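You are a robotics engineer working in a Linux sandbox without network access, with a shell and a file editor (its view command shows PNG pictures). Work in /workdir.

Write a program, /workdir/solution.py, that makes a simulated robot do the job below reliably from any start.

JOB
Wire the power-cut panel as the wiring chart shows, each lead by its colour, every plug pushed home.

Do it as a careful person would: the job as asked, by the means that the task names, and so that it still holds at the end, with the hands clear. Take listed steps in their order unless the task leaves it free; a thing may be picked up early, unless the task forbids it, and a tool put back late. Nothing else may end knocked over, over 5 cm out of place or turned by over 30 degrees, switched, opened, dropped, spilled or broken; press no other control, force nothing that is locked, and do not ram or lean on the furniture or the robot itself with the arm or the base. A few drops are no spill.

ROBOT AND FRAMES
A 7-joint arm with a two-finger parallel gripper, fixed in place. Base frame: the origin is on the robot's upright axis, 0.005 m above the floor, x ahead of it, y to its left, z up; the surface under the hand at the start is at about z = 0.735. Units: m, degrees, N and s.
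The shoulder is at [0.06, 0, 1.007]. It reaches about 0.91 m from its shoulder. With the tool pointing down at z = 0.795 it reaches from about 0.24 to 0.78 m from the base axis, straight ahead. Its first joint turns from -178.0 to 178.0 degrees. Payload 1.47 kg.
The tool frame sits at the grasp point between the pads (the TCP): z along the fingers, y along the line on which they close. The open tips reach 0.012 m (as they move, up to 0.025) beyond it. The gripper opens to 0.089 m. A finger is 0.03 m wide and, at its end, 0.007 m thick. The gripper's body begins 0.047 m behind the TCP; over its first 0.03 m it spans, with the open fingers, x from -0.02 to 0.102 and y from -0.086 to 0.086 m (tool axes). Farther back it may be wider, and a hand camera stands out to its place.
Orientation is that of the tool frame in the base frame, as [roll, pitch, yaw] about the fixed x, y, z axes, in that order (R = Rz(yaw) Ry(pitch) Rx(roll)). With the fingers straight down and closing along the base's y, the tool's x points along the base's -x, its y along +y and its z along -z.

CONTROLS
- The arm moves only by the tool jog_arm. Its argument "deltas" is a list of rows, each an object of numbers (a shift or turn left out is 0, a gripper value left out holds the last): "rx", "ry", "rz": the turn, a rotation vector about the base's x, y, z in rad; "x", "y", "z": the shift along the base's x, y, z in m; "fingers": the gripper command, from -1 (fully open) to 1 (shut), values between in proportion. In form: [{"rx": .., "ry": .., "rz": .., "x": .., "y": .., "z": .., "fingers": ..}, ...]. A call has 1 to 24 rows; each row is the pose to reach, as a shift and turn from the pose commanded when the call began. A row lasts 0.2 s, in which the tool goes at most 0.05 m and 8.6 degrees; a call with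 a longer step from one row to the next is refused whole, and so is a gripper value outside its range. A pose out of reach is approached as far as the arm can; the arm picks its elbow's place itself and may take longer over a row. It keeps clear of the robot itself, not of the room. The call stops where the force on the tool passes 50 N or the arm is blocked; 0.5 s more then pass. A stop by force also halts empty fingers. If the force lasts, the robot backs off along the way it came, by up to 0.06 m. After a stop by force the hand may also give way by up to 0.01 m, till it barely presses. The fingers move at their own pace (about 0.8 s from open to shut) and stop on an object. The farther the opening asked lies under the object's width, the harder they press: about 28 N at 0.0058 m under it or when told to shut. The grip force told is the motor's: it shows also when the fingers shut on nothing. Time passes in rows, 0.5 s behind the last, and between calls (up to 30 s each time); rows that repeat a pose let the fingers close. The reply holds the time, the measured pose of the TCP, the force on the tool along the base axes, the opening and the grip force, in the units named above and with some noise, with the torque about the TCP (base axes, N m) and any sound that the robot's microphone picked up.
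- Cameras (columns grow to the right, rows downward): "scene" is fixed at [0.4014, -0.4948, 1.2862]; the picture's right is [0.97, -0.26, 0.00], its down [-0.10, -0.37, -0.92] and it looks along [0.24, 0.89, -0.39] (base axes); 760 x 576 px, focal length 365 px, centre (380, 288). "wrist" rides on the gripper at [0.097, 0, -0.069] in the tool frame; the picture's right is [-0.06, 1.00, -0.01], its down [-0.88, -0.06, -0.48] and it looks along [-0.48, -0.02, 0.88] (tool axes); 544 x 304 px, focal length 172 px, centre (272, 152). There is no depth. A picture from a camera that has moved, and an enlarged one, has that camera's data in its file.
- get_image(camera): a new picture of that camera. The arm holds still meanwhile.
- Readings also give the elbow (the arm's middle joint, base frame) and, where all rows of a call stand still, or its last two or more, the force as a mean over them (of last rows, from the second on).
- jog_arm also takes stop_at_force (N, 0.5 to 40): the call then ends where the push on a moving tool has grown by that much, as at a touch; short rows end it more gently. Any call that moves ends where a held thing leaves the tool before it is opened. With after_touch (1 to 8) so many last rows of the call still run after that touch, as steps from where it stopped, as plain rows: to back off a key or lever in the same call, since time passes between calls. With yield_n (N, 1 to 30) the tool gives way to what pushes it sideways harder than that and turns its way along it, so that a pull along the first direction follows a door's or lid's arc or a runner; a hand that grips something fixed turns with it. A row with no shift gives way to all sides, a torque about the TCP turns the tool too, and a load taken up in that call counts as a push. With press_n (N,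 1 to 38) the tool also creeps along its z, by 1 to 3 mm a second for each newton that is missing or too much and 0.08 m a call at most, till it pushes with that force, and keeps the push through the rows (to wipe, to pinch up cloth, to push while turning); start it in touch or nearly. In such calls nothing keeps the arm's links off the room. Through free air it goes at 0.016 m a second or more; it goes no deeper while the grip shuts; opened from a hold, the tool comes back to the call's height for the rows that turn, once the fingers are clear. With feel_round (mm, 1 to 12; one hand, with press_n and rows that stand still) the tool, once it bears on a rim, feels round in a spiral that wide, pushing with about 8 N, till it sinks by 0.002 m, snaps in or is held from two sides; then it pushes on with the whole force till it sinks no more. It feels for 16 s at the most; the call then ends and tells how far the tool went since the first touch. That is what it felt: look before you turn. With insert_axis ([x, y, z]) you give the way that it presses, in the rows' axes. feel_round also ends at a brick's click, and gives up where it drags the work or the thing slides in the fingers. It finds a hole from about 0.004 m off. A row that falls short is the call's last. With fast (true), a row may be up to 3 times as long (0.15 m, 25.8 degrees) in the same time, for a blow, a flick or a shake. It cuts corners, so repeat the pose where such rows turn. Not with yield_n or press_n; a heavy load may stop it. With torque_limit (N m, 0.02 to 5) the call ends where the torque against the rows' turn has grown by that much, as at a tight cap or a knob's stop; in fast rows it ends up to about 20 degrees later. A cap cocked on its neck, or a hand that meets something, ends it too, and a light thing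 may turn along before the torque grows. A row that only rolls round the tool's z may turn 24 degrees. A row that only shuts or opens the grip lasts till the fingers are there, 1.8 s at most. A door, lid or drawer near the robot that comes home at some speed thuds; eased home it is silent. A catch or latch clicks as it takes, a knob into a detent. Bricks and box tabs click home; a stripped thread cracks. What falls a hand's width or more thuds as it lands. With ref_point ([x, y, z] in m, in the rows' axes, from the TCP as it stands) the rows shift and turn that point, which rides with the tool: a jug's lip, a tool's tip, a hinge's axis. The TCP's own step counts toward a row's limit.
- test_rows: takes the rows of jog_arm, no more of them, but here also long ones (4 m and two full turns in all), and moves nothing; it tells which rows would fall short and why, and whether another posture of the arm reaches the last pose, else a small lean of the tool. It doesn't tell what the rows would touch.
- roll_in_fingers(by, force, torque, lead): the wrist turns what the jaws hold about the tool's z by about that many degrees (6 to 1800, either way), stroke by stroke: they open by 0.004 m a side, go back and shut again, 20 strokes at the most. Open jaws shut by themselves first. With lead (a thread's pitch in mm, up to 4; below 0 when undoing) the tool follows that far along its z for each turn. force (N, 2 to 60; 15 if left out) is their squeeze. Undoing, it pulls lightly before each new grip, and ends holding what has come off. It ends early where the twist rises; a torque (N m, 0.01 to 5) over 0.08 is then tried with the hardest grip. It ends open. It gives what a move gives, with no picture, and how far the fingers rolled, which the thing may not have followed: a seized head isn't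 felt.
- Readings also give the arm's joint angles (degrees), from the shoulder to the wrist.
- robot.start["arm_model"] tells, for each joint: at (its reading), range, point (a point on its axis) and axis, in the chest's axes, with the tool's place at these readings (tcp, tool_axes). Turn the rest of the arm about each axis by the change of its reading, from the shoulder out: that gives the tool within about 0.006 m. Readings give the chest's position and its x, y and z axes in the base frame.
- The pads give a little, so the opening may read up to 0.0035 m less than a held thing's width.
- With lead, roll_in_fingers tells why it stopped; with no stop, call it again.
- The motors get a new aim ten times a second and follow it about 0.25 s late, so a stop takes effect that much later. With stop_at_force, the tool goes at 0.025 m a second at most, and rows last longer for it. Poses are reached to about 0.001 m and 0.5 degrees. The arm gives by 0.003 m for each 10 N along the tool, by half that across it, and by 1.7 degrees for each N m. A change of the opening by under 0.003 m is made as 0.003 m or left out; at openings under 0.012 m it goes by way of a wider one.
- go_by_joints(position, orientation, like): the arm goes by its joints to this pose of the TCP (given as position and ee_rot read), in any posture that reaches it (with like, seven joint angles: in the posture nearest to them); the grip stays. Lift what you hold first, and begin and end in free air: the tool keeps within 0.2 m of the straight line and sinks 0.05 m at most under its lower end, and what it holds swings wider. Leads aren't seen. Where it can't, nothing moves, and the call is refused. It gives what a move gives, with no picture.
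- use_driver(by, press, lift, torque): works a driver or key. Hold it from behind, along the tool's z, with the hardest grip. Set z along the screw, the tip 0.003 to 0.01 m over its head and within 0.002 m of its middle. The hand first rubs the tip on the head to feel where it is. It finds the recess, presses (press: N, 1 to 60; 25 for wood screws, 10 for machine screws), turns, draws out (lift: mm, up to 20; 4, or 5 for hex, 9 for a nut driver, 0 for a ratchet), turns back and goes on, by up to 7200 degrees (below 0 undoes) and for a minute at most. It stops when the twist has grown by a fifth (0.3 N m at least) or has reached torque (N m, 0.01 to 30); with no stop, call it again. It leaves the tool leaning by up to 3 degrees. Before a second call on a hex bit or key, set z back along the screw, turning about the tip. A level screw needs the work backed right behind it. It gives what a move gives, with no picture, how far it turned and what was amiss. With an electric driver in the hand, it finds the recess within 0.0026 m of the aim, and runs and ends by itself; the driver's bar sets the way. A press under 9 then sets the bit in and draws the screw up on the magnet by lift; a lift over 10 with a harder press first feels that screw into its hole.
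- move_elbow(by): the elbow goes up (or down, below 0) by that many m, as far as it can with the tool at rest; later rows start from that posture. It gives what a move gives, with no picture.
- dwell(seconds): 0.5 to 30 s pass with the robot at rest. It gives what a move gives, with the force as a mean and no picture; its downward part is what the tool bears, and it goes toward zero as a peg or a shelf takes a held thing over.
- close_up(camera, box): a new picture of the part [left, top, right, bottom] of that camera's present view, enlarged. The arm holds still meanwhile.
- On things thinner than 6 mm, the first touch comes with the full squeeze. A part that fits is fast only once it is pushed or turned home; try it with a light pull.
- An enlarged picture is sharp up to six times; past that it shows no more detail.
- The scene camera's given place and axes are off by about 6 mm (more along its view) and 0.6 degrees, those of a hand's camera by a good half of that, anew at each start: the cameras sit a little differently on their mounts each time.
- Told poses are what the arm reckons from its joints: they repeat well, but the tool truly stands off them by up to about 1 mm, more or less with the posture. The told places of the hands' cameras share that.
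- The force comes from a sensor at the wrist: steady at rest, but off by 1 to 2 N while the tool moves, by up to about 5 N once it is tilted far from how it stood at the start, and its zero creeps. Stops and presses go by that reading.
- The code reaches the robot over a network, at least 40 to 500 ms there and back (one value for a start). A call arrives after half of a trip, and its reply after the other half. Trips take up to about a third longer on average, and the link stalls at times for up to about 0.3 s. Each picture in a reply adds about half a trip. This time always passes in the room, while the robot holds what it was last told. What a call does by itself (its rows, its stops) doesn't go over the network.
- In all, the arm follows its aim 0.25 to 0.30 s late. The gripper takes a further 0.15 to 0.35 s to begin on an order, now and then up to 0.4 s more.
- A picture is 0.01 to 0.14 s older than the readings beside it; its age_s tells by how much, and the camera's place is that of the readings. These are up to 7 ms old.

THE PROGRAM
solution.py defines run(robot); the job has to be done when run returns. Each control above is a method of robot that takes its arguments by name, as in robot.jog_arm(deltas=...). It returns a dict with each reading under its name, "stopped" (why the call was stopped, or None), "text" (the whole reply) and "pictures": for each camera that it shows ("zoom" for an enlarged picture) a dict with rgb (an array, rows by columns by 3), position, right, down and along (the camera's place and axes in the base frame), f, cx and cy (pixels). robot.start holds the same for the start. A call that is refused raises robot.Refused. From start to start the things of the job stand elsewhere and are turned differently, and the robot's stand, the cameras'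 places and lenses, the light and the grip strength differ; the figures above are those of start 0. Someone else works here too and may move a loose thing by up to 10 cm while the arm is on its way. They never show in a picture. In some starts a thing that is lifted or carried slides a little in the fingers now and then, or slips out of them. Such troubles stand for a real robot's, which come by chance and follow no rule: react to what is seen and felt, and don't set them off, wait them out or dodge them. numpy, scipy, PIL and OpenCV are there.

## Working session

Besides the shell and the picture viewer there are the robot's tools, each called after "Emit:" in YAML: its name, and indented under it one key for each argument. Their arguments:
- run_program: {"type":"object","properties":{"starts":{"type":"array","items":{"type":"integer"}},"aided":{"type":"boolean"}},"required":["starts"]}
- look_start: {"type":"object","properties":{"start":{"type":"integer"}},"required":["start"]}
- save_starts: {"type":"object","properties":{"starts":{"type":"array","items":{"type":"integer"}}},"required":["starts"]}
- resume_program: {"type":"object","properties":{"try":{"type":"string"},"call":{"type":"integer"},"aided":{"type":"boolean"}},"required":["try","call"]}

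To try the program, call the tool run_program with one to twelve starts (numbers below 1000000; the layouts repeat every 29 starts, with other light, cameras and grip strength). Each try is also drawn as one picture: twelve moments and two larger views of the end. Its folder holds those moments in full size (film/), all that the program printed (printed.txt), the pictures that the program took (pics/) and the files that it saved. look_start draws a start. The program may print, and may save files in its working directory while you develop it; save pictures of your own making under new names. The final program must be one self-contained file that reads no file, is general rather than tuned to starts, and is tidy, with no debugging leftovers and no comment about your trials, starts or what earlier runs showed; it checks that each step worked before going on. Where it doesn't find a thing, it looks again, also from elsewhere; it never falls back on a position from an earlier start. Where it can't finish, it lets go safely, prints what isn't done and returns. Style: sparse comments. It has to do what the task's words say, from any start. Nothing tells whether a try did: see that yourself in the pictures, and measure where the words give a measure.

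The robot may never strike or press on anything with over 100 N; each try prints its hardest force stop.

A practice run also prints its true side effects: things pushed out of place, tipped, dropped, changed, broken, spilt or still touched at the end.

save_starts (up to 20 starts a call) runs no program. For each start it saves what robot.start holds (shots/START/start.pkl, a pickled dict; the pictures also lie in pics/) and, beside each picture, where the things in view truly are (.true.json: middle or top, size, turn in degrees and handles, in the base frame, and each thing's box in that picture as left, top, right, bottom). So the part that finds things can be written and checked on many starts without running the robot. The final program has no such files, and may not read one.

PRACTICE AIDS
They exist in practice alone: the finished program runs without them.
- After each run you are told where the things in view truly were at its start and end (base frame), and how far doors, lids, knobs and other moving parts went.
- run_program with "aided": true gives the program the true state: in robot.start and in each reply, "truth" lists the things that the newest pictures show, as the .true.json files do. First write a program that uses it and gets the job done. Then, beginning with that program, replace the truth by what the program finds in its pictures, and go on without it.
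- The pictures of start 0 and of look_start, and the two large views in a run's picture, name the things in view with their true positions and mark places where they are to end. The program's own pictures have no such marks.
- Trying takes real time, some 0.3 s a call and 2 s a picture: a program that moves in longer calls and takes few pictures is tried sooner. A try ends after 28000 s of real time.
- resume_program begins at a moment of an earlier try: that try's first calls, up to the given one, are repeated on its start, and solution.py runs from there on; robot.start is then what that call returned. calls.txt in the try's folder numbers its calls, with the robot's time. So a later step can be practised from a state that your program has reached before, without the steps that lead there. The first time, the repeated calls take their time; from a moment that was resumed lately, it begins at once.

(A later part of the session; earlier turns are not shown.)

```bash
cd /workdir && cat src/f_job.py src/z_main.py src/z_dev.py; cat ed.py
```

```text
# ---------------------------------------------------------------- the job

CARRY_HEIGHT = 0.085
HOVER = 0.13
SEARCH = 2.2 * MM * np.array([(0, 0), (0, -1), (0, 1), (0, -2), (1, -0.5), (-1, -0.5), (0, 2)])


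class Wiring:
    def __init__(self, arm, sockets):
        self.arm, self.sockets = arm, sockets
        self.filled, self.layout = set(), None
        self.attempts, self.misgrips, self.turns = Counter(), Counter(), Counter()
        self.tried = {socket: [] for socket in COLOUR}

    # ---- looking

    def survey(self, offset=0.0):
        arm, views = self.arm, []
        for x in (0.06 + offset, 0.29 + offset, 0.54 + offset, 0.70)[::1 if arm.pos[0] < 0.35 else -1]:
            arm.camera_to(np.array([x, -0.11, 0.39]), 90, 14)
            views.append(arm.look(np.array([x, -0.11, 0]), arm.zoom_for(0.57, 0.39)))
        self.layout = Layout(arm, self.sockets, self.filled, views)

    def look_closer(self, spot):
        arm = self.arm
        arm.camera_to(spot * [1, 1, 0] + 0.23 * Z, 90, 18)
        return TableMap([arm.look(spot, arm.zoom_for(0.28, 0.23))], spot - 0.08, spot + 0.08)

    def inspect(self, socket):
        """How far the socket's plug is from home; None if it isn't in the socket."""
        arm, place = self.arm, self.sockets[socket]
        arm.camera_to(place + [0, -0.04, 0.2], 90, 24)
        return plug_gap(arm.look(place - BODY * Y, 4), socket, place)

    def touch_table(self):
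        """Sets the frame's height by touch, and with it the camera's place along the hand."""
        arm, table = self.arm, self.layout.table
        room = ndimage.distance_transform_edt((table.others(None) < 0.3) & on_table(table.points, 0.01))
        spot = table.points.reshape(-1, 3)[(np.minimum(room, 28) - 10 * abs(table.points[..., 0] - 0.33)).argmax()]
        grip = grip_at(spot * [1, 1, 0], 90, 0, 0.013)
        arm.go_to(grip.pos + HOVER * Z, 90, 0)
        arm.move(grip.pos + 0.01 * Z, 90, 0, step=0.01, opening=grip.opening, stop_at_force=6)
        if arm.shift(-0.02 * Z, step=0.9 * MM, stop_at_force=2):
            raise GiveUp("the table is not where it was seen")
        offset = (arm.pos[2] - grip.pos[2] - 0.2 * MM) * Z
        arm.reframe(offset)
        arm.camera_error[:3] -= offset @ arm.camera.axes
        arm.shift(0.12 * Z)

    # ---- taking and letting go

    def descend(self, grip, leeway=3 * MM):
        """Feels its way down to a pose; tells whether the fingers stand there, or just above, bearing on nothing."""
        arm = self.arm
        arm.go_to(grip.pos + HOVER * Z, *grip[1:4])
        if not arm.move(grip.pos + 0.045 * Z, *grip[1:4], step=0.01, settle=2, opening=grip.opening, stop_at_force=6):
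            return False
        free = arm.force[2]
        arm.move(grip.pos, *grip[1:4], step=3 * MM, settle=2, stop_at_force=5)
        for _ in range(10):
            if arm.pos[2] > grip.pos[2] + leeway:
                break
            if arm.force[2] < free + 0.9:
                return True
            arm.shift(0.7 * MM * Z, settle=2)
        return False

    def take(self, grip, leeway=3 * MM):
        """Comes down into a grip and shuts the fingers; gives the width of what they hold, or 0."""
        if not self.descend(grip, leeway):
            return 0
        self.arm.fingers(0)
        return self.arm.opening if self.arm.opening > 1.5 * MM else 0

    def let_go(self):
        """Opens the fingers and rises; a cord that catches on them is given room and slack till it drops off."""
        arm = self.arm
        arm.fingers(RELEASE if arm.reply["grip_force"] > 5 else arm.opening)
        arm.shift(max(0.01, 0.1 - arm.pos[2]) * Z, step=0.01, stop_at_force=4)
        for attempt in range(10):
            if arm.shift((0.2 - arm.pos[2]) * Z, step=0.01, stop_at_force=4 + attempt, opening=0.045):
                return
            way = heading(bearing(arm.force) + (0, 60, -60)[attempt % 3])
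            arm.shift(min(0, 0.085 - arm.pos[2]) * Z, step=0.01)
            arm.shift(0.03 * way, step=0.01, stop_at_force=4, opening=(0.013, 0.045)[attempt % 2])
        raise GiveUp("the hand is caught in a cord")

    def put_down(self, spot, yaw, lean):
        arm = self.arm
        grip = grip_at(spot + 3 * MM * Z, yaw, lean, arm.opening)
        if arm.move(np.r_[grip.pos[:2], arm.pos[2]], yaw, lean, step=0.01, stop_at_force=6):
            arm.move(grip.pos, yaw, lean, step=4 * MM, stop_at_force=4)

    # ---- one plug

    def wire(self, socket):
        """One try at putting a plug in its socket, or at laying it where that can be done."""
        layout, plug = self.layout, self.layout.loose[socket]
        close = self.look_closer(np.r_[np.clip(plug.pos[:2], *STRIP), 0])
        seen = [p for p in layout.loose_plugs(close, plug.colour) if layout.belongs_to(p) == socket]
        if not seen:
            if not plug.score or self.attempts[socket]:
                self.lay_clear(socket)
            return
        plug = layout.loose[socket] = seen[0]._replace(score=0) if close.overlaid(seen[0]) else seen[0]
        obstacles, crowded = layout.obstacles(socket), close.crowded(plug)
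        height, roll = 4 * MM if crowded else 1.3 * MM, (0, 0, 15, -15)[self.misgrips[socket] % 4]
        free_grip = layout.plug_grip(plug, socket, np.vstack([obstacles, layout.arches()]), height, roll)
        grip = free_grip or layout.plug_grip(plug, socket, obstacles, height, roll)
        if grip is None:
            self.lay_clear(socket)
            return
        repeats = sum(np.linalg.norm(grip.pos - pos) < 8 * MM for pos in self.tried[socket])
        trouble = 1.5 * (free_grip is None) + 2 * repeats
        trouble += 4 * max(close.covered(plug), layout.pinned(socket), layout.snared(plug)) if plug.score else 9
        if trouble > 0.5 and self.lay_clear(socket, trouble - 0.5 * max(0, self.attempts[socket] - 2)):
            return
        self.tried[socket].append(grip.pos)
        self.take_and_plug(socket, grip, crowded)

    def take_and_plug(self, socket, grip, crowded):
        arm, plug, kind = self.arm, self.layout.loose[socket], SOCKETS[socket][0]
        width, twist = self.take(grip), 0
        # A grip that is too wide has a cord in it, or holds the plug rolled, which a round tip doesn't mind.
        leeways = (2, 5.5) if kind is BARREL and not crowded else (0.75, 1.2)
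        if kind is not BARREL and width > kind.width + 0.5 * MM:
            tip = arm.pos + arm.axes @ arm.between_fingers(plug.pos + 7 * MM * Z + 0.02 * heading(grip.yaw))
            twist = plug_twist(arm.look(tip, 6), tip, arm.angles[0]) - grip.roll
        _, breadth, height = abs(turned(0, 0, twist)) @ [0, kind.width, width if kind is BARREL else kind.height]
        if kind.width - 0.7 * MM < width < breadth + MM * leeways[self.misgrips[socket] > 0] and abs(twist) < 32:
            self.plug_in(socket, arm.between_fingers(plug.pos + height / 2 * Z), grip.lean, -twist)
        elif kind is not BARREL and kind.height - MM < width < kind.width:
            self.turn_over(socket)
        else:
            self.let_go()
            self.misgrips[socket] += width > 0

    def lay_clear(self, socket, worth=np.inf):
        """Moves the plug, or its cord, to a better place if that costs no more than it is worth."""
        arm = self.arm
        cost, link, grip, there, _ = self.layout.best_clearing(socket, self.tried[socket])
        if cost >= worth:
            return False
        self.tried[socket].append(grip.pos)
        lift = lift_for(self.layout.path(socket)) * Z
        if self.take(self.centred(grip, COLOUR[socket]) if link else grip, 5 * MM):
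            if (arm.shift(0.02 * Z, step=0.01, stop_at_force=8)
                    and arm.move(0.7 * grip.pos + 0.3 * there.pos + lift, *grip[1:4], step=0.01, stop_at_force=6)):
                arm.move(there.pos + lift, *there[1:4], step=0.01, stop_at_force=6)
            arm.shift((there.pos[2] + 3 * MM - arm.pos[2]) * Z, step=4 * MM, stop_at_force=4)
        self.let_go()
        return True

    def centred(self, grip, colour):
        """A grip on a cord, shifted sideways to where a close look shows that."""
        close, across, left = self.look_closer(grip.pos), np.arange(-10, 11) * MM, heading(grip.yaw + 90)
        tips = grip.pos + FINGERTIP * hand_axes(*grip[1:4])[:, 2]
        cord = close.read(close.masks[colour], [*tips[:2], grip.yaw], np.arange(-15, 16) * MM, across)[0].mean(0)
        aside = across[(ndimage.gaussian_filter1d(cord, 2) - 10 * abs(across)).argmax()]
        aside += close.room_beside(colour, tips + aside * left, grip.yaw) or 0
        return grip._replace(pos=grip.pos + aside * left)

    def turn_over(self, socket):
        """Lays the held plug down a quarter turn on. The hand rolls farther at first, as the cord springs back."""
        arm, spot = self.arm, np.array([min(self.sockets[socket][0], 0.55), -0.12, 2 * MM])
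        way = np.sign(arm.shoulder[0] - spot[0]) * (-1) ** self.turns[socket]
        self.turns[socket] += 1
        there = grip_at(spot, 90, 0, RELEASE, 55 * way)
        if arm.shift(0.05 * Z, step=0.01, stop_at_force=8) and arm.move(spot + 0.11 * Z, 90, 0, step=0.01, stop_at_force=8):
            for roll in (87 * way, there.roll):
                arm.move(arm.pos, 90, 0, roll, stop_at_force=8)
            arm.move(there.pos, *there[1:4], step=4 * MM, stop_at_force=4)
        else:
            self.put_down(arm.pos * [1, 1, 0], *arm.angles[:2])
        arm.fingers(RELEASE)
        arm.shift(-0.04 * arm.axes[:, 2], step=0.01, stop_at_force=4)
        self.let_go()

    def plug_in(self, socket, held, lean, roll):
        """Carries the plug, whose middle lies at held in the hand, to its socket and pushes it home."""
        arm, kind = self.arm, SOCKETS[socket][0]
        tip = held + (BODY / 2 + kind.tip) * Y @ hand_axes(90, lean)
        mouth = self.sockets[socket] - hand_axes(90, lean, roll) @ tip
        before = np.array([mouth[0], mouth[1] - 0.02, CARRY_HEIGHT])
        inward = np.array([arm.pos[0], max(arm.pos[1], -0.09), CARRY_HEIGHT])
        carried = (arm.shift(0.025 * Z, step=0.01, stop_at_force=8)
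                   and arm.move(inward, *arm.angles, step=0.02, stop_at_force=8)
                   and arm.move(arm.pos + (before - arm.pos) * [0.4, 0.2, 1], 90, lean, step=0.02, stop_at_force=8)
                   and arm.move(before, 90, lean, roll, step=0.02, stop_at_force=8))
        outcome = "missed" if carried else "caught"
        for aside, up in SEARCH:
            if outcome == "missed" and arm.opening > kind.width - MM:
                arm.move(mouth + [aside, -8 * MM, up], 90, lean, roll, step=0.01, settle=1)
                arm.move(mouth + [aside, -3 * MM, up], 90, lean, roll, settle=2)
                outcome = self.press(socket, tip, lean, 8 * MM)
        if outcome == "home":
            self.filled.add(socket)
        elif arm.opening > 5 * MM:
            if carried and arm.shift(-0.04 * Y, step=3 * MM):
                arm.move(before, 90, lean)
                self.put_down(np.array([before[0], -0.1, 0]), 90, lean)
            elif not carried:
                self.put_down(np.array([arm.pos[0], min(arm.pos[1], -0.08), 0]), *arm.angles[:2])
        self.let_go()
        if carried and outcome != "home":
            self.make_sure(socket, False)

    def press(self, socket, tip, lean, first_step):
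        """Pushes the held plug on, giving way sideways and in pitch. Ends unloaded: home, missed or stuck."""
        arm, kind = self.arm, SOCKETS[socket][0]
        free_force, free_torque = arm.force, arm.torque
        aim, aim_lean = arm.pos, arm.angles[1]
        step, turn, outcome = first_step * Y, np.zeros(3), "stuck"
        for _ in range(24):
            row = np.r_[step, np.radians(turn)]
            ran = arm.jog([row * part for part in (0.3, 0.6, 1, 1, 1)])
            aim, aim_lean = aim + step, aim_lean + turn[0]
            load, lever = arm.force - free_force, self.sockets[socket] - arm.pos
            depth = (arm.axes @ tip - lever)[1]
            couple = (arm.torque - free_torque - np.cross(lever, load))[0]
            if arm.heard("snap"):
                outcome = "home"
            elif -load[1] > 14 and depth < 1.8 * MM:
                outcome = "missed"
            if not ran:
                return outcome
            if outcome != "stuck" or -load[1] > 40 or depth > kind.tip + 4 * MM:
                break
            give = np.clip(20 * (couple - np.clip(couple, -0.05, 0.05)), -1.5, 1.5)
            lean += give
            # A rolled hand comes upright, so that the socket sets the plug square in the fingers.
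            rolled = abs(arm.angles[2]) > 2 and -load[1] > 7
            turn = np.array([lean - arm.angles[1], rolled * np.clip(-arm.angles[2], -6, 6), 0])
            step = (1 if rolled else 2.5) * MM * Y + 0.15 * MM * load * [1, 0, 1] - np.cross(np.radians(turn), lever)
        row = np.r_[arm.pos - aim, np.radians(arm.angles[1] - aim_lean), 0, 0]
        arm.jog([row * part for part in (0.25, 0.5, 0.75, 1, 1)])
        return outcome

    def make_sure(self, socket, snapped):
        """Looks at a socket, and presses its plug once more unless it snapped in and still sits flush."""
        arm, kind, gap = self.arm, SOCKETS[socket][0], self.inspect(socket)
        if snapped and (not arm.popped if gap is None else gap < 2.5 * MM):
            return True
        if gap is None:
            self.filled.discard(socket)
            return False
        self.filled.add(socket)
        plug = self.layout.seat(socket)._replace(width=kind.width)
        grip = self.layout.plug_grip(plug, socket, PANEL, self.sockets[socket][2] - kind.height / 2)
        if grip:
            if self.take(grip._replace(pos=grip.pos - (max(gap, 0) + 2 * MM) * Y)):
                self.press(socket, arm.between_fingers(self.sockets[socket] + (kind.tip - gap) * Y), grip.lean, 2.5 * MM)
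            elif arm.opening < 5 * MM:
                self.filled.discard(socket)
            self.let_go()
        return False

    def work(self):
        self.survey()
        self.touch_table()
        for _ in range(60):
            offset = 0.0
            if self.layout.loose:
                socket = min(self.layout.loose, key=lambda s: self.layout.cost(s) + 0.5 * max(0, self.attempts[s] - 2))
                grips = len(self.tried[socket])
                self.wire(socket)
                self.attempts[socket] += 1
                if len(self.tried[socket]) == grips:
                    offset = 0.04 * (-1) ** self.attempts[socket]
            if len(self.filled) == len(COLOUR) and all([self.make_sure(s, True) for s in SOCKETS if s in COLOUR]):
                return
            self.survey(offset)
        raise GiveUp("it took too many tries")


def run(robot):
    arm, job = Arm(robot), None
    try:
        job = Wiring(arm, locate_panel(arm))
        job.work()
        print("All leads are wired as the chart shows, and every plug is home.")
    except (GiveUp, robot.Refused) as reason:
        arm.fingers(0.025)
        left = [socket for socket in COLOUR if not job or socket not in job.filled]
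        print(f"Stopped, as {reason}. Not plugged in: {', '.join(left) or 'none, but one may not be home'}.")
    arm.shift(0.1 * Z, step=0.01, stop_at_force=4)


# ======== development logging
import pickle
np.set_printoptions(precision=1, suppress=True, linewidth=200)
LOG = []; DATA = {'surveys': [], 'inspect': [], 'close': []}; BRIEF = []; MAPS = []; VIEWS = []; CALLS = [0]
def log(*a):
    with open('log.txt', 'a') as f: print(*a, file=f)
def S(s): return COLOUR[s][:3] + 'LR'[CHART[COLOUR[s]].index(s)]
def P(p): return '%s%d(%.0f,%.0f,%.0f;%.2f)' % (p.colour, p.width * 1000 + .5, p.pos[0] * 1e3, p.pos[1] * 1e3, p.yaw, p.score)
def I(v, k=1000): return '[' + ' '.join('%.0f' % (x * k) for x in v) + ']'
def px(p): return np.c_[(p[:, 0] + 0.12) * 1000, -p[:, 1] * 1000 - 1].round().astype(np.int32)
def tplugs(arm, truth, colour):
    out = []
    for t in truth or []:
        if t['name'] == colour + ' plug':
            y = t['yaw'] + 90 - np.degrees(np.arctan2(arm.frame[1, 0], arm.frame[0, 0]))
            c = arm.frame.T @ (np.array(t['centre']) - arm.origin) + heading(y) * (0.048 - t['size'][2]) / 2
            out.append((c, round(wrap(y)), t['tilt'], round(1000 * np.ptp(t['foot_top_z']))))
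    return out
def wrapm(cls, name, after, before=None):
    f = getattr(cls, name)
    def g(self, *a, **k):
        if before: before(self, *a, **k)
        r = f(self, *a, **k)
        if after: after(self, r, *a, **k)
        return r
    setattr(cls, name, g)
def plan(L):
    done = frozenset(); o = []
    while len(done) < len(L.loose):
        s = min((s for s in L.loose if s not in done), key=lambda s: L.cost(s, done)); c = L.cost(s, done) - L.remaining(done | {s}); done |= {s}
        o.append(S(s) + (':%.1f' % c if c > 0.25 else ''))
    return ' '.join(o)
def _survey(s, r, *a):
    n, L = len(MAPS), s.layout
    im = np.clip(np.exp(L.table.contrast) * 140, 0, 255).astype(np.uint8)[::-1, :, ::-1].copy()
    for p in L.paths.values():
        for q in px(p): cv2.circle(im, tuple(q.tolist()), 0, (255, 255, 0), -1)
    for p in L.loose.values():
        q = np.array([p.pos + turned(p.yaw) @ [a, b, 0] for a, b in ((-.016, -.011), (-.016, .011), (.016, .011), (.034, 0), (.016, -.011))])
        cv2.polylines(im, [px(q)], True, (255, 0, 255) if p.score else (0, 255, 0), 1)
    cv2.putText(im, str(n), (4, 16), 0, 0.6, (0, 255, 255), 2)
    MAPS.append(im); flush()
    log('--- survey', n, 'call', CALLS[0], plan(L))
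    log('  all', ' '.join(P(p) for p in L.loose.values()), {c: len(p) for c, p in L.paths.items()}, s.arm.reply['joint angles'])
    DATA['surveys'].append(dict(views=VIEWS[-4:], filled=set(s.filled), sockets=s.sockets, shoulder=s.arm.shoulder, call=CALLS[0]))
wrapm(Wiring, 'survey', _survey)
wrapm(Arm, 'look', lambda s, v, *a, **k: VIEWS.append(dict(v.__dict__, rgb=v.rgb.astype(np.uint8))))
def _table(s, r):
    DATA['frame'] = dict(origin=s.arm.origin.tolist(), frame=s.arm.frame.tolist(), error=s.arm.camera_error.tolist(), sockets={k: v.tolist() for k, v in s.sockets.items()})
wrapm(Wiring, 'touch_table', _table)
wrapm(Wiring, 'look_closer', lambda s, r, spot: DATA['close'].append((len(MAPS) - 1, spot, VIEWS[-1])))
def flush(): i = (len(MAPS) - 1) // 6; cv2.imwrite('maps%d.png' % i, np.vstack(MAPS[6 * i:]))
def _wire(s, r, so):
    flush()
    BRIEF.append((str(len(s.filled)) if so in s.filled else S(so)) + ''.join(MARK)); MARK.clear()
MARK = []
wrapm(Wiring, 'wire', _wire, lambda s, so: log('wire', S(so), P(s.layout.loose[so]), 'pinned %.1f' % s.layout.pinned(so) * bool(s.layout.pinned(so))))
wrapm(TableMap, 'covered', lambda s, r, p: r and log('  covered'))
def _move(s, r, so, tried):
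    link = r[1]; r = r[:1] + r[2:]
    if r[1]:
        cv2.polylines(MAPS[-1], [px(r[3][:12])], False, (255, 255, 255), 1); a, b = px(np.array([r[1].pos, r[2].pos])); cv2.arrowedLine(MAPS[-1], tuple(a.tolist()), tuple(b.tolist()), (0, 255, 0), 1)
        log('  clear %.1f link %d to' % (r[0], link), I(r[2].pos), '%.0f' % r[2].yaw, 'plug', I(r[3][0]))
    else: log('  clear: NONE')
wrapm(Layout, 'best_clearing', _move)
wrapm(Wiring, 'lay_clear', lambda s, r, so, w=0: MARK.append('~') if r else log('  not worth', w))
FORCES = []
wrapm(Wiring, 'take', lambda s, r, g, *a: (log('  take', I(g.pos), I(g[1:4], 1), r > 0, 'dz %.1f' % (s.arm.pos[2] * 1000 - g.pos[2] * 1000), 'o %.1f' % (s.arm.opening * 1000), 'call', CALLS[0]), log('    loads', *[f - FORCES[0] for f in FORCES[1:]]), r or MARK.append('t')))
wrapm(Arm, 'go_to', lambda *a: FORCES.clear())
wrapm(Arm, 'jog', lambda s, *a, **k: FORCES.append(s.force))
wrapm(TableMap, 'overlaid', lambda s, r, p: r and len(s.points) < 200 and log('  overlaid'))
wrapm(Wiring, 'turn_over', lambda s, r, *a: (log('  turn_over'), MARK.append('r')))
wrapm(Wiring, 'put_down', lambda s, r, *a: (log('  put_down'), MARK.append('p')))
wrapm(Wiring, 'plug_in', None, lambda s, so, h, l, roll: roll and (log('  roll', roll), MARK.append('w')))
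PEAK = [0]; MOUTH = [None]
def _press(s, r, *a): log('  press', r, '%.0f N' % PEAK[0], 'lean %.1f' % s.arm.angles[1]); PEAK[0] = 0; MOUTH[0] = None; r == 'home' or MARK.append(r[0])
def _held(s, so, tip, lean, first): MOUTH[0] = s.sockets[so], tip
wrapm(Wiring, 'press', _press, _held)
def _inspect(s, r, so):
    DATA['inspect'].append((so, s.sockets[so], VIEWS[-1])); log('  inspect', S(so), r and round(r * 1000, 1))
wrapm(Wiring, 'inspect', _inspect)
def _jog(s, r, *a, **k):
    heard = [l for l in s.reply['text'].split('\n') if l.startswith('heard') and 'snap' not in l]
    why = str(s.reply['stopped']).split(';')[0].replace('the force on the tool changed by as much as was asked', 'touch%s' % k.get('stop_at_force'))
    if not r or heard: log('      !', why[11:90], *heard, I(s.pos), s.force)
    if MOUTH[0] is not None: PEAK[0] = max(PEAK[0], -s.force[1]); log('    push', (s.pos + s.axes @ MOUTH[0][1] - MOUTH[0][0]) * 1000, s.force, s.heard('snap'), s.angles[1:], '%.1f' % (s.opening * 1e3))
    if 'left the tool' in why: MARK.append('D')
wrapm(Arm, 'jog', _jog)
wrapm(Arm, 'move', lambda s, r, pos, *a, **k: r or s.reply['stopped'] or log('      short', I(s.pos - pos), s.reply['joint angles']))
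class Counted:
    def __init__(self, robot): self.r, self.start, self.Refused = robot, robot.start, robot.Refused
    def __getattr__(self, name):
        def f(**k):
            CALLS[0] += 1
            try:
                r = getattr(self.r, name)(**k)
                q = r.get('joint angles') or [0] * 7
                if abs(q[2]) > 60 and not self.__dict__.get('odd'): log('      posture', name, CALLS[0], q)
                if q[3]: self.odd = abs(q[2]) > 60
                return r
            except self.Refused as e: log('      refused', name, str(e)[:200]); raise
        return f
_run = run
def run(robot):
    import traceback
    try: _run(Counted(robot))
    except Exception: log(traceback.format_exc()); print(traceback.format_exc()[-600:])
    pickle.dump(DATA, open('data.pkl', 'wb'))
    print(' '.join(BRIEF))
def sub(f,a,b):
    s=open(f).read(); assert s.count(a)==1,(f,a,s.count(a)); open(f,'w').write(s.replace(a,b))
def cut(f,a,b,new):
    s=open(f).read(); i=s.index(a); j=s.index(b,i) if b else len(s); open(f,'w').write(s[:i]+new+s[j:])
A,B,C,D,E,F,M,V=['src/%s.py'%n for n in 'a_base b_panel c_leads d_hand e_cords f_job z_main z_dev'.split()]
```

```bash
cd /workdir && cat src/c_leads.py src/d_hand.py
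```

```text
# ---------------------------------------------------------------- the leads

Plug = namedtuple("Plug", "colour pos yaw width score")
# Each colour against the table: its hue, the hue's leeway, and its strength.
TINTS = {"red": (6, 25, 0.65), "yellow": (48, 25, 0.65), "green": (125, 40, 0.3), "blue": (-137, 40, 0.4)}


def ramp(value, low, high):
    return np.clip((value - low) / (high - low), 0, 1)


def on_table(points, margin=0.0):
    return ((points[..., :2] > STRIP[0] + margin) & (points[..., :2] < STRIP[1] - margin)).all(-1)


def colour_masks(contrast):
    """How much each pixel looks like each lead, from 0 to 1."""
    def scaled(amount, strength, low, high):
        return ramp(amount / np.maximum(strength, ndimage.maximum_filter(cv2.blur(amount, (7, 7)), 21)), low, high)

    light = contrast.mean(2)
    chroma = contrast @ np.exp(2j * np.pi * np.arange(3) / 3)
    plain = ramp(abs(chroma), 0.32, 0.22)
    # On a bright table the white lead stands out only by its warmer tone and the shade round it.
    raised = cv2.morphologyEx(light, cv2.MORPH_TOPHAT, cv2.getStructuringElement(cv2.MORPH_ELLIPSE, (25, 25)))
    masks = {"white": scaled(plain * (light + chroma.real / 2), 0.14, 0.12, 0.6) * ramp(raised, 0.12, 0.26),
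             "black": scaled(-plain * light, 0.85, 0.58, 0.82)}
    for colour, (hue, leeway, strength) in TINTS.items():
        off = abs(wrap(np.angle(chroma, deg=True) - hue))
        masks[colour] = scaled(abs(chroma) * ramp(off, leeway, 0.65 * leeway), strength, 0.35, 0.8)
    return {colour: cv2.GaussianBlur(mask, None, 0.7) for colour, mask in masks.items()}


def against_table(view, points):
    """The view's log ratio to the bare table, whose shading is followed smoothly."""
    log = np.log(view.sample(points) + 12)
    coarse, where = np.nan_to_num(log[::4, ::4]), points[::4, ::4]
    bare = coarse.any(2) & on_table(where)
    if not bare.any():
        return np.zeros_like(log)
    table = np.median(coarse[bare], 0)
    for _ in range(3):
        weight = (bare * np.exp(-((coarse - table) ** 2).sum(2) / 0.04))[..., None]
        table = table + (ndimage.gaussian_filter(weight * (coarse - table), (2.5, 9, 0))
                         / (ndimage.gaussian_filter(weight, (2.5, 9, 0)) + 0.01))
    return np.nan_to_num(log - cv2.resize(table, log.shape[1::-1]))


class TableMap:
    """The leads in a part of the table, seen from above, a millimetre to the cell."""

    def __init__(self, views, low, high, height=8 * MM):
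        self.corner = np.array([low[0], low[1], height])
        points = lattice(self.corner, X, np.arange(0, high[0] - low[0], MM), Y, np.arange(0, high[1] - low[1], MM))
        offsets = abs(np.array([points[0, :, 0] - view.pos[0] for view in views]))
        self.points, self.contrast = points, np.zeros(points.shape)
        self.masks, self.seamless = ({colour: np.zeros(points.shape[:2]) for colour in CHART} for _ in range(2))
        for view, offset in zip(views, offsets):
            own = offset == offsets.min(0)
            lapping, wider = (ndimage.maximum_filter1d(own, size) for size in (17, 61))
            contrast = against_table(view, points[:, wider]) * (points[:, wider, 1:2] <= -2 * MM)
            self.contrast[:, own] = contrast[:, own[wider]]
            for colour, mask in colour_masks(contrast).items():
                self.masks[colour][:, own] = mask[:, own[wider]]
                self.seamless[colour][:, lapping] = np.maximum(self.seamless[colour][:, lapping], mask[:, lapping[wider]])
        self.bare = cv2.blur(ramp(np.linalg.norm(self.contrast, axis=2), 0.5, 0.25), (41, 41))

    def read(self, mask, poses, along, across):
        """The mask at points given along and across each of the poses (x, y, yaw)."""
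        poses = np.reshape(poses, (-1, 3))
        spots = (poses[:, :1] + 1j * poses[:, 1:2] - complex(*self.corner[:2])
                 + np.exp(1j * np.radians(poses[:, 2:])) * np.add.outer(along, 1j * np.array(across)).ravel()) / MM
        values = ndimage.map_coordinates(mask, [spots.imag, spots.real], order=1)
        return values.reshape(len(poses), len(along), len(across))

    def likeness(self, colour, poses, width):
        """How well a plug's body, with the cord behind it, fits at each pose."""
        def read(along, across):
            return self.read(self.masks[colour], poses, np.multiply(along, MM), np.multiply(across, MM))

        def mean(along, across):
            return read(along, across).mean((1, 2))

        def cord(end):
            return read(end * np.arange(18, 32, 4), [-1.5, 1.5]).max(2).mean(1) - mean([end * 19], [-5, 5]) / 2

        length, inner, outer = np.linspace(-12, 12, 7), width / 2 / MM - 1.5, width / 2 / MM + 1.5
        corners = [-inner, inner]
        signs = [mean(length, [inner]) - mean(length, [outer]), mean(length, [-inner]) - mean(length, [-outer]),
                 mean([12.5], corners) - mean([16], corners), mean([-12.5], corners) - mean([-16], corners),
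                 cord(-1) - cord(1), ramp(self.read(self.bare, poses, [0], [0]).ravel(), 0.05, 0.3)]
        return np.prod(np.maximum(signs, 0.01), 0) ** 0.2

    def fit(self, colour, pose, width):
        for size in (2, 1, 1, 0.5, 0.25):
            poses = pose + size * np.mgrid[-1:2, -1:2, -1:2].reshape(3, -1).T * [MM, MM, 3]
            scores = self.likeness(colour, poses, width)
            pose = poses[scores.argmax()]
        return Plug(colour, np.r_[pose[:2], 0], 90 + wrap(pose[2] - 90), width, scores.max())

    def plugs(self, colour):
        """The plugs of a colour, the clearest first."""
        mask = self.masks[colour]
        spots = self.points[::2, ::2][(cv2.blur(mask, (9, 9)) - cv2.blur(mask, (35, 35)))[::2, ::2] > 0.25]
        poses = np.reshape([(x, y, yaw) for x, y, _ in spots[on_table(spots, -0.005)] for yaw in range(0, 360, 12)], (-1, 3))
        widths = {SOCKETS[socket][0].width for socket in CHART[colour]}
        scores = np.max([self.likeness(colour, poses, width) for width in widths], 0)
        found = []
        while len(found) < 5 and (scores > 0.25).any():
            pose = poses[scores.argmax()]
            fits = [self.fit(colour, pose + [0, 0, turn], width) for turn, width in product((0, 180), widths)]
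            found.append(max(fits, key=lambda plug: plug.score))
            scores[np.linalg.norm(poses[:, :2] - pose[:2], axis=1) < 0.02] = 0
        return sorted((plug for plug in found if plug.score > 0.45), key=lambda plug: -plug.score)

    def follow(self, colour, start, end=None):
        """The way of a cord from one point to another, or else to where it is last seen."""
        own, points = cv2.GaussianBlur(self.seamless[colour], None, 1)[::2, ::2], self.points[::2, ::2]
        if colour in ("black", "white"):
            inside = on_table(points, 7 * MM if colour == "white" else -4 * MM) & (points[..., 1] < -0.015)
            own = own * np.where(inside, 1, 0.3)
        hidden = 0.35 * np.minimum(1, self.others(colour)[::2, ::2]) * on_table(points, 0.012)
        cost, index = (1 / (np.maximum(own, hidden) ** 2 + 0.02)).ravel(), np.arange(own.size).reshape(own.shape)
        links = [(index[:, :-1], index[:, 1:], 1), (index[:-1], index[1:], 1),
                 (index[:-1, :-1], index[1:, 1:], 1.41), (index[:-1, 1:], index[1:, :-1], 1.41)]
        graph = sum(sparse.csr_matrix((size * (cost[a] + cost[b]).ravel() / 2, (a.ravel(), b.ravel())), (own.size,) * 2)
                    for a, b, size in links)
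        points = points.reshape(-1, 3) * [1, 1, 0]
        effort, previous = sparse.csgraph.dijkstra(graph, False, cdist([start], points).argmin(), True)
        if end is None:
            seen = np.flatnonzero(own.ravel() > 0.5)
            seen = np.r_[effort.argmin(), seen[effort[seen].argsort()]]
            way = [seen[(np.arange(len(seen)) - 0.35 * effort[seen]).argmax()]]
        else:
            way = [cdist([end], points).argmin()]
        while previous[way[-1]] >= 0:
            way.append(previous[way[-1]])
        return points[way[::-1]]

    def others(self, colour):
        return cv2.blur(sum(mask for name, mask in self.masks.items() if name != colour), (3, 3))

    def covered(self, plug):
        """Whether another cord runs over the plug."""
        pose, along, across = [*plug.pos[:2], plug.yaw], np.arange(-26, 32) * MM, np.arange(-9, 10, 3) * MM
        return any(self.read(mask, pose, along, across).max(1).min() > 0.5
                   for colour, mask in self.masks.items() if colour != plug.colour)

    def overlaid(self, plug):
        """Whether another cord lies on the plug's body, where the fingers would trap it."""
        across = np.arange(MM - plug.width / 2, plug.width / 2 - MM / 2, MM)
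        return any((self.read(mask, [*plug.pos[:2], plug.yaw], np.arange(-12, 13) * MM, across) > 0.5).sum() > 8
                   for colour, mask in self.masks.items() if colour != plug.colour)

    def room_beside(self, colour, spot, yaw):
        """How far aside of this cord the fingers can straddle it without meeting another; None if they can't."""
        others, along, across = self.others(colour), np.arange(-16, 17, 2) * MM, np.arange(-13, 14) * MM
        return next((aside for aside in MM * np.array([0, 2, -2, 4, -4])
                     if self.read(others, [*spot[:2], yaw], along, across + aside).max() < 0.5), None)

    def crowded(self, plug):
        """Whether another cord lies where the fingers come down."""
        beside = np.outer([-1, 1], plug.width / 2 + np.arange(0, 12) * MM).ravel()
        return self.read(self.others(plug.colour), [*plug.pos[:2], plug.yaw], np.arange(-19, 13) * MM, beside).max() > 0.5

    def runs_under(self, path, colour):
        """Which points of a lead's path have a cord of this colour over them."""
        fine = spaced(path, MM)
        over = fine[self.read(self.masks[colour], fine, [0], [0]).ravel() > 0.55]
        return (cdist(path, over) < LINK).any(1)


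def plug_twist(view, tip, yaw):
    """How far a plug is rolled about its axis, told by the edges across its tip."""
    def sharpness(roll):
        along, across, _ = turned(yaw, 0, roll).T
        return view.streaks(lattice(tip, across, np.arange(-4, 4, 0.1) * MM, along, np.arange(-11, 11, 0.2) * MM))

    return max(range(-35, 36), key=sharpness)


def plug_gap(view, socket, place):
    """How far the socket's plug stands out from being home; None if no plug is seen there."""
    kind = SOCKETS[socket][0]
    top = TableMap([view], place - [0.05, 0.065, 0], place + [0.05, 0.01, 0], place[2] + kind.height / 2)
    poses = np.array([(place[0] + x * MM, -y * MM, yaw) for x in range(-4, 5) for y in range(13, 27) for yaw in (82, 90, 98)])
    plug = top.fit(COLOUR[socket], poses[top.likeness(COLOUR[socket], poses, kind.width).argmax()], kind.width)
    return -plug.pos[1] - BODY / 2 - 1.5 * MM if plug.score > 0.35 else None


# ---------------------------------------------------------------- room for the hand

Grip = namedtuple("Grip", "pos yaw lean roll opening")
LEANS = (8, 14, 20, 26, 32)
RELEASE = 0.024


def grip_at(spot, yaw, lean, opening, roll=0.0):
    """The hand over a spot, with its lowest corner at the spot's height and the fingers' toe 12 mm ahead."""
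    axes = hand_axes(yaw, lean, roll)
    tips = spot + (0.012 - 0.015 * np.cos(np.radians(lean))) * heading(yaw)
    tips += abs(axes[2]) @ [0.015, opening / 2 + 0.007, 0] * Z
    return Grip(tips - FINGERTIP * axes[:, 2], 90 + wrap(yaw - 90), lean, roll, opening)


def block(low, high):
    """Points that fill a box."""
    spans = [np.linspace(a, b, int(np.ceil((b - a) / 0.008)) + 1) for a, b in zip(low, high)]
    return np.stack(np.meshgrid(*spans), -1).reshape(-1, 3)


# The board's edge, the faces of the devices, the handset, and the lamp.
PANEL = np.vstack([block((-0.055, -0.002, 0), (0.805, -0.002, 0.015)), block((-0.037, 0, 0.015), (0.285, 0, 0.052)),
                   block((0.305, 0, 0.015), (0.535, 0, 0.064)), block((0.56, 0, 0.015), (0.68, 0, 0.055)),
                   block((0.56, 0.06, 0.085), (0.68, 0.06, 0.085)), block((0.735, 0.022, 0.09), (0.79, 0.05, 0.12))])


def hand_fits(grip, obstacles, margin=2 * MM):
    ahead, aside, down = ((obstacles - grip.pos) @ hand_axes(*grip[1:4])).T
    up = (FINGERTIP - down) / MM
    side = grip.opening / 2 + MM * np.interp(up, [6, 7, 40, 50, 57, 63], [7, 15, 15, 26, 38, 53])
    back, front = np.where(up < 68, 0.015, 0.03), np.where(up < 68, 0.015, 0.115)
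    return not ((up > -1) & (abs(aside) < side + margin) & (ahead > -back - margin) & (ahead < front + margin)).any()


def in_reach(arm, grip):
    shoulder = arm.shoulder - grip.pos
    x, y, z = shoulder @ hand_axes(*grip[1:4])
    outward = np.degrees(np.arctan2(-shoulder[1], -shoulder[0]))
    return np.hypot(z + 0.247, np.hypot(x, y) - 0.076) < 0.632 and abs(grip.yaw - outward) < 168
```

```bash
cd /workdir && cat src/e_cords.py; ls; ls runs 2>/dev/null | tail -20
```

```text
# ---------------------------------------------------------------- how the cords lie

LINK = 0.01
# The risk that a short lead with keyed plugs rolls over when its cord is taken, or another drawn out from under it.
UPSET = {"white": 1.0, "yellow": 0.4}
LAMP = Plug("green", np.array([0.755, 0.02, 0.0]), 110, 0, 1)


def spaced(points, step=LINK):
    run = np.r_[0, np.cumsum(np.linalg.norm(np.diff(points, axis=0), axis=1))]
    marks = np.linspace(0, run[-1], max(8, round(run[-1] / step) + 1))
    return np.transpose([np.interp(marks, run, values) for values in points.T])


def from_plug(socket, path):
    """A lead's path, turned so that it begins at the plug for this socket (or turned back)."""
    return path[::-1] if CHART[COLOUR[socket]].index(socket) else path


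def plug_on(socket, path):
    return Plug(COLOUR[socket], path[0], bearing(path[0] - path[2]), SOCKETS[socket][0].width, 0)


def swing(path, pos, turn, fixed, lifted):
    """A cord's path once its first point is carried to pos and turned: a stiff rod that drags on the table."""
    points = path @ [1, 1j, 0]
    size, angles = abs(np.diff(points)).mean(), np.unwrap(np.angle(np.diff(points)))
    count, start, first = len(angles), points[0], angles[0]
    bend = np.diff(np.eye(count), axis=0) * np.r_[1.7, 0.7, [0.3] * (count - 5), 0.7, 1.7][:, None]
    kinks = 0.75 * bend @ angles
    drag = (ramp(size * np.arange(count), lifted - 0.05, lifted + 0.05) + 0.02) * np.r_[[1] * (count - 3), 4, 4, 4]
    for part in np.r_[np.linspace(0, 1, 9)[1:], 1]:
        head, before = start + part * (complex(*pos[:2]) - start), points[1:]
        weights = np.sqrt(drag)
        for _ in range(2):
            if fixed:
                weights[-2:] = 30
            links = size * np.exp(1j * angles)
            slopes, lag = weights[:, None] * np.tri(count) * 1j * links, weights * (before - head - np.cumsum(links))
            terms = np.vstack([slopes.real, slopes.imag, bend, 10 * np.eye(1, count)])
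            wanted = np.r_[lag.real, lag.imag, kinks - bend @ angles, 10 * (first + part * np.radians(turn) - angles[0])]
            angles = angles + np.linalg.solve(terms.T @ terms, terms.T @ wanted)
            points = head + np.r_[0, np.cumsum(size * np.exp(1j * angles))]
            weights = np.sqrt(drag * LINK / (abs(points[1:] - before) + 2 * MM))
    return np.c_[points.real, points.imag, np.zeros(len(points))]


def overhang(point):
    return max(*(STRIP[0] - point[:2]), point[0] - STRIP[1, 0])


def spill(path):
    """The risk that a loop over the table's edge draws the lead's loose end down after it."""
    return np.interp(max(map(overhang, path)), [-0.015, 0.035, 0.3], [0, 4, 9])


def lift_for(path):
    """How high to lift a lead so that its plug comes along, also over the table's edge."""
    return np.clip(0.02 + overhang(path[0]), 0.02, 0.09)


def hooking(path, link):
    """How far the cord doubles back round a finger that holds it at this link."""
    angles = np.degrees(np.unwrap(np.angle(np.diff(path @ [1, 1j, 0]))))
    return ramp(abs(angles[max(link - 7, 0):link + 8] - angles[link]).max(), 85, 135)


def clearance(path, other):
    """The distance from the plug at a path's start to another lead."""
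    return cdist(path[0] + np.outer([-1, 0, 1, 2], path[0] - path[1]), other).min()


def snaring(plug, other):
    """How tightly another lead loops round a finger that comes down beside the plug."""
    fingers = plug.pos + np.outer([-0.015, 0.015], heading(plug.yaw + 90))
    rays = (other - fingers[:, None]) @ [1, 1j, 0]
    winding = (np.angle(rays[:, 1:] * rays[:, :-1].conj(), deg=True) * (abs(rays[:, 1:]) < 0.05)).sum(1)
    return ramp(abs(winding).max(), 205, 255)


def detour(ends, other, crossings):
    """The extra cord that a lead between two ends needs, on the first one's side, to loop round another lead.

    Each crossing, given by its number on the other lead, slides along that as far as the pull takes it.
    """
    spans = cdist(other, ends)
    extra, worst = spans.sum(1) - np.linalg.norm(ends[0] - ends[1]), 0
    for i in crossings:
        while extra[max(i - 2, 0):i + 3].min() < extra[i]:
            i = max(i - 2, 0) + extra[max(i - 2, 0):i + 3].argmin()
        if spans[i, 0] < spans[i, 1]:
            worst = max(worst, extra[i])
    return worst


def remembered(method):
    def recall(self, *args):
        if (method, args) not in self.memory:
            self.memory[method, args] = method(self, *args)
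        return self.memory[method, args]
    return recall


class Layout:
    """Where the plugs and cords lie, as one survey shows them, and what can be done from there."""

    def __init__(self, arm, sockets, filled, views):
        self.arm, self.sockets, self.filled = arm, sockets, frozenset(filled)
        self.table = TableMap(views, (-0.12, -0.25), (0.91, 0))
        self.loose, self.paths, self.memory = {}, {}, {}
        for colour in CHART:
            self.find_lead(colour)

    def seat(self, socket):
        return Plug(COLOUR[socket], self.sockets[socket] * [1, 1, 0] - BODY / 2 * Y, 90, 0, 1)

    def loose_plugs(self, table, colour):
        seats = [self.seat(socket).pos for socket in CHART[colour] if socket in self.filled]
        return [plug for plug in table.plugs(colour)
                if not any(np.linalg.norm(plug.pos - pos) < 0.025 and abs(plug.yaw % 180 - 90) < 30 for pos in seats)]

    def belongs_to(self, plug):
        """The socket of the nearest loose plug of this colour, unless that lies too far off to be the same."""
        distance, socket = min((np.linalg.norm(known.pos - plug.pos), socket)
                               for socket, known in self.loose.items() if known.colour == plug.colour)
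        return socket if distance < (0.025 if self.loose[socket].score else 0.06) else None

    def find_lead(self, colour):
        """Pairs a lead's plugs with its sockets and follows its cord; a hidden plug is taken to be where that ends."""
        table, sockets = self.table, CHART[colour]
        empty = [socket for socket in sockets if socket not in self.filled]
        plugs = [plug for plug in self.loose_plugs(table, colour)[:len(empty)] if plug.score > 0.52] if empty else []
        plugs.sort(key=lambda plug: (-plug.width, plug.pos[0]))
        found = dict(zip(empty[::-1] if len(plugs) == 1 and plugs[0].yaw < 90 else empty, plugs))
        ends = ([found.get(socket) if socket in empty else self.seat(socket) for socket in sockets] + [LAMP])[:2]
        tails = [end.pos - 0.024 * heading(end.yaw) for end in ends if end]
        if not tails:
            strongest = cv2.blur(table.masks[colour] * on_table(table.points), (7, 7)).argmax()
            tails = [table.follow(colour, table.points.reshape(-1, 3)[strongest])[-1]]
        way = table.follow(colour, *tails)
        if len(tails) == 2 and LINK * len(spaced(way)) < 0.5 * LENGTH[colour]:
            # The cord touches itself, and the shortest way leaves out a loop.
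            way = table.follow(colour, tails[0])
            way = np.vstack([way, table.follow(colour, way[-1], tails[1])])
        if not ends[0] and (ends[1] or way[0, 0] > way[-1, 0]):
            way = way[::-1]
        way = np.vstack([(ends[0].pos if ends[0] else way[0]), way, (ends[1].pos if ends[1] else way[-1])])
        self.paths[colour] = spaced(ndimage.gaussian_filter1d(spaced(way, 2 * MM), 2, axis=0, mode="nearest"))
        for socket in empty:
            if socket not in found:
                self.add_overhang(socket)
            self.loose[socket] = found.get(socket) or plug_on(socket, self.path(socket))

    def add_overhang(self, socket):
        """Lengthens a cord that ends at the table's edge by the part that hangs down there."""
        path, colour = self.path(socket), COLOUR[socket]
        beyond = STRIP[0] - path[0, :2]
        if beyond.max() > -0.01:
            hanging = np.clip(LENGTH[colour] - LINK * (len(path) - 1), 0.01, 0.2)
            self.paths[colour] = from_plug(socket, spaced(np.vstack([path[0] - hanging * (X, Y)[beyond.argmax()], path])))

    def path(self, socket):
        return from_plug(socket, self.paths[COLOUR[socket]])

    def held_ends(self, colour, done=()):
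        return ([socket in self.filled or socket in done for socket in CHART[colour]] + [True])[:2]

    def obstacles(self, spare):
        """Points of the panel and of the plugs but one."""
        parts = [PANEL] + [self.sockets[socket] + block((-0.008, -0.034, 0), (0.008, 0, 0.007)) for socket in self.filled]
        for socket, plug in self.loose.items():
            if socket != spare and (plug.score or plug.colour != COLOUR[spare]):
                half = plug.width / 2
                parts.append(plug.pos + block((-0.014, -half, 0.012), (0.018, half, 0.012)) @ turned(plug.yaw).T)
        return np.vstack(parts)

    def arches(self):
        """Points of the cords where they hang down from the sockets."""
        arches = [self.path(socket)[2:10] for socket in self.filled]
        return np.vstack([PANEL[:0]] + [arch + np.outer(np.linspace(SOCKET_HEIGHT, 0.02, len(arch)), Z) for arch in arches])

    def plug_grip(self, plug, socket, obstacles, height=1.3 * MM, roll=0):
        """A grip on the plug that also serves at its socket, or None."""
        for lean in LEANS:
            grip = grip_at(plug.pos + height * Z, plug.yaw, lean, plug.width + 7 * MM, roll)
            at_socket = grip_at(self.sockets[socket], 90, lean, 0)
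            if in_reach(self.arm, grip) and in_reach(self.arm, at_socket) and hand_fits(grip, obstacles):
                return grip
        return None

    @remembered
    def on_top(self, colour, other):
        """Whether a lead crosses another, and lies over it wherever it does."""
        path = self.paths[colour]
        return cdist(path, self.paths[other]).min() < LINK / 2 and not self.table.runs_under(path, other).any()

    def wrapping(self, socket, under, other):
        """How badly the lead, running under another at these points, would be wrapped round it once plugged in."""
        ends = [self.seat(end) for end in CHART[COLOUR[socket]]] + [LAMP]
        tails = from_plug(socket, np.array([end.pos - 0.035 * Y for end in ends[:2]]))
        return ramp(detour(tails, other, np.flatnonzero((cdist(other, under) < 0.8 * LINK).any(1))), 0.025, 0.06)

    def pinned(self, socket):
        path = self.path(socket)
        return max((self.wrapping(socket, path[self.table.runs_under(path, colour)], self.paths[colour])
                    for colour in CHART if colour != COLOUR[socket] and any(self.held_ends(colour))), default=0)

    def snared(self, plug):
        return max(snaring(plug, path) for colour, path in self.paths.items() if colour != plug.colour)

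    # ---- the order of work

    @remembered
    def shape(self, colour, done):
        """A lead's path once these plugs of it are put in."""
        if not done:
            return self.paths[colour]
        socket = done[-1]
        path = from_plug(socket, self.shape(colour, done[:-1]))
        turn, fixed = 90 - plug_on(socket, path).yaw, any(self.held_ends(colour, done[:-1]))
        return from_plug(socket, swing(path, self.seat(socket).pos, turn, fixed, 0.25))

    def place_cost(self, socket, path, obstacles, doubt=0.0):
        plug = plug_on(socket, path)
        falling = np.interp(overhang(plug.pos), [-0.025 - doubt, 0.015, 0.3], [0, 3, 9])
        return falling + (falling > 3 or self.plug_grip(plug, socket, obstacles) is None)

    def tangle_cost(self, socket, path, colour, done=()):
        """How much another lead, with these plugs put in, hinders taking the plug at the path's start."""
        other, held = self.shape(colour, done), sum(self.held_ends(colour, done))
        near, snare = ramp(clearance(path, other), 0.035, 0.01), snaring(plug_on(socket, path), other)
        if not done and self.on_top(COLOUR[socket], colour):
            return 0.4 * near + snare
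        return (0.4, 0.9, 1.2)[held] * near + snare + (0.3, 2, 2)[held] * self.wrapping(socket, path, other)

    @remembered
    def awkward(self, socket, own):
        path = from_plug(socket, self.shape(COLOUR[socket], own))
        doubling_back = (self.sockets[socket][0] - path[0, 0]) * np.sign(path[-1, 0] - path[0, 0])
        cost = self.place_cost(socket, path, PANEL) + ramp(doubling_back, 0.12, 0.35)
        if not any(self.held_ends(COLOUR[socket], own)):
            cost += spill(self.shape(COLOUR[socket], (socket,)))
        if SOCKETS[socket][0] is BARREL and not own:
            # A round plug goes in at any twist, which then binds a keyed plug at the lead's other end.
            cost += sum(0.4 if plug.width == SOCKETS[other][0].width else 3 for other, plug in self.loose.items()
                        if plug.colour == COLOUR[socket] and SOCKETS[other][0] is not BARREL)
        return cost

    @remembered
    def clash(self, socket, own, colour, done):
        upsets = not own and not any(self.held_ends(colour, done)) and self.table.runs_under(self.path(socket), colour).any()
        path = from_plug(socket, self.shape(COLOUR[socket], own))
        return self.tangle_cost(socket, path, colour, done) + upsets * UPSET.get(colour, 0)

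    def cost(self, socket, done=frozenset()):
        """The least trouble to the end of the job, if this plug comes next after those."""
        states = {colour: tuple(s for s in CHART[colour] if s in done) for colour in CHART}
        own = states.pop(COLOUR[socket])
        trouble = self.awkward(socket, own) + sum(self.clash(socket, own, *state) for state in states.items())
        return trouble * (1 + 0.02 * len(done)) + self.remaining(done | {socket})

    @remembered
    def remaining(self, done):
        return min((self.cost(socket, done) for socket in self.loose if socket not in done), default=0)

    # ---- laying a plug clear

    def lead_grips(self, socket, tried):
        """A grip on the plug and on each link of its cord where there is one: its risk, the link's number, the grip."""
        plug, path, table = self.loose[socket], self.path(socket), self.table
        obstacles, arches = self.obstacles(socket), self.arches()
        under = np.any([table.runs_under(path, colour) for colour in CHART if colour != plug.colour], 0)
        for link in [0, *range(4, len(path) - 5)]:
            if link == 0:
                spot, yaw, opening = plug.pos + 2 * MM * Z, plug.yaw, plug.width + 6 * MM
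                tilts = ((0, 0), (14, 0), (0, 14), (0, -14), (28, 0)) if plug.score else ()
                hazard = 0.3 * table.crowded(plug) + 1.5 * max(table.overlaid(plug), self.snared(plug))
            else:
                spot, yaw, opening = path[link] + 0.5 * MM * Z, bearing(path[link - 1] - path[link + 1]), 0.013
                tilts = ((0, 0), (14, 0), (28, 0)) if on_table(spot, -4 * MM) else ()
                hazard = 0.03 * link + UPSET.get(plug.colour, 0) + 1.5 * under[link - 1:link + 2].any()
                hazard += 3 * (any(self.held_ends(plug.colour)) and link >= len(path) - 12)
                # Just behind its plug a cord stands clear of others that lie on the table.
                hazard += (0.5 if link == 4 else 1.3) * (table.room_beside(plug.colour, spot, yaw) is None)
            options = []
            for (lean, roll), turn in product(tilts, (0, 180)):
                grip = grip_at(spot + 3 * MM * heading(yaw + turn), yaw + turn, lean, opening, roll)
                if in_reach(self.arm, grip) and hand_fits(grip, obstacles):
                    risk = hazard + 0.01 * (lean + 2 * abs(roll)) + 0.0005 * abs(grip.yaw - 90)
                    risk += 0.7 * (not hand_fits(grip, arches))
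                    risk += 0.6 * sum(np.linalg.norm(grip.pos - pos) < 0.015 for pos in tried)
                    options.append((risk, link, grip))
            if options:
                yield min(options, key=itemgetter(0))

    def clearing_moves(self, socket, link, grip):
        """Where the hand can take a grip on the lead, with the trouble that is left then."""
        colour, path, obstacles, arches = COLOUR[socket], self.path(socket), self.obstacles(socket), self.arches()
        fixed, everything = any(self.held_ends(colour)), np.vstack([obstacles, arches])
        standing = obstacles[obstacles[:, 2] > 0.014]
        barriers = [(self.paths[other], 3 if self.table.runs_under(path, other).any() else 1)
                    for other in CHART if other != colour and any(self.held_ends(other))]
        lift = lift_for(path)
        for way, distance, turn in product(range(0, 360, 30), (0.03, 0.06, 0.1, 0.15), (0, 35, -35, 70, -70)):
            shift = distance * heading(way)
            sweep = [grip._replace(pos=grip.pos + part * shift, yaw=grip.yaw + part * turn) for part in (0.25, 0.5, 0.75, 1)]
            there = sweep[-1]._replace(opening=RELEASE)
            strain = fixed * (np.linalg.norm(path[link] + shift + lift * Z - path[-3]) - (len(path) - link - 5) * LINK)
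            if (strain > 0.03 or not on_table(there.pos, 0.01) or abs(there.yaw - 90) > 180 or not in_reach(self.arm, there)
                    or not hand_fits(there, obstacles) or not all(hand_fits(pose, standing) for pose in sweep)):
                continue
            front = (path[:link + 1] - path[link]) @ turned(turn).T + path[link] + shift
            if link > 7:
                front = swing(path[link::-1], front[-1], turn, False, 0.06 + lift)[::-1]
            laid = np.vstack([front, swing(path[link:], front[-1], turn, fixed, 0.06 + lift)[1:]])
            pushed = max(0, shift @ (path[0] - path[link]))
            cost = 2 * distance + 0.003 * abs(turn) + 300 * pushed + (np.diff(laid, 2, axis=0) ** 2).sum() / 2 / LINK ** 2
            cost += 0.7 * (not all(hand_fits(pose, arches) for pose in sweep)) + 2 * (laid[:-4, 1].max() > 0)
            cost += 2 * (not fixed and not on_table(laid[-1], 0.015)) + 3 * hooking(laid, link)
            cost += max(0, spill(laid) - spill(path)) + 6 * (strain > 0)
            route = np.linspace(path[link], front[-1], 16)[2:]
            cost += sum(toll for other, toll in barriers if cdist(route, other).min() < LINK)
            # The cord may spring part of the way back.
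            for result in (laid, laid + (0.35 if fixed else 0.2) * (path - laid)):
                cost += self.place_cost(socket, result, everything, 0.01 + 0.002 * link)
                cost += 0.25 * (ramp(result[0, 1], -0.08, -0.04) + ramp(abs(plug_on(socket, result).yaw - 90), 90, 160))
                cost += 0.6 * sum(self.tangle_cost(socket, result, other) for other in CHART if other != colour)
            yield cost, there, laid

    def best_clearing(self, socket, tried):
        """The best way to make the plug easier to take: its cost, the link, the grip on it, and where to take that."""
        links, moves = [], [(np.inf, None, None, None, None)]
        for risk, link, grip in sorted(self.lead_grips(socket, tried), key=itemgetter(0)):
            if len(links) < 5 and all(abs(link - other) > 3 for other in links):
                links.append(link)
                moves += [(risk + cost, link, grip, *rest) for cost, *rest in self.clearing_moves(socket, link, grip)]
        return min(moves, key=itemgetter(0))


ba1.py
build.sh
cal0.npy
carry.pkl
cl.py
dev.py
e5.py
e6.py
e7.py
e_state.py
ed.py
exp_base.py
frames.json
g1.py
held.pkl
lg.sh
lib.py
lib_old.py
mkexp.py
mp.py
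p.py
paths.pkl
pics
runs
shots
sock.pkl
solution.py
src
src_015
src_018
src_020
src_030
src_032
src_038
src_050
start0
t1.py
t10.py
t11.py
t12.py
t13.py
t14.py
t15.py
t16.py
t17.py
t18.py
t19.py
t2.py
t20.py
t21.py
t22.py
t23.py
t24.py
t25.py
t26.py
t27.py
t28.py
t29.py
t3.py
t30.py
t31.py
t4.py
t40.py
t41.py
t42.py
t43.py
t44.py
t45.py
t46.py
t47.py
t48.py
t5.py
t6.py
t7.py
t8.py
t9.py
ta.py
tb.py
tools_ov.py
w030.pkl
w032.pkl
w038.pkl
w045.pkl
045_start65
045_start66
045_start72
046_start58
047_start58
048_start58
049_start54
050_start129
050_start58
050_start67
050_start68
050_start69
050_start74
050_start75
050_start77
050_start78
050_start88
050_start90
050_start99
051_start129
```

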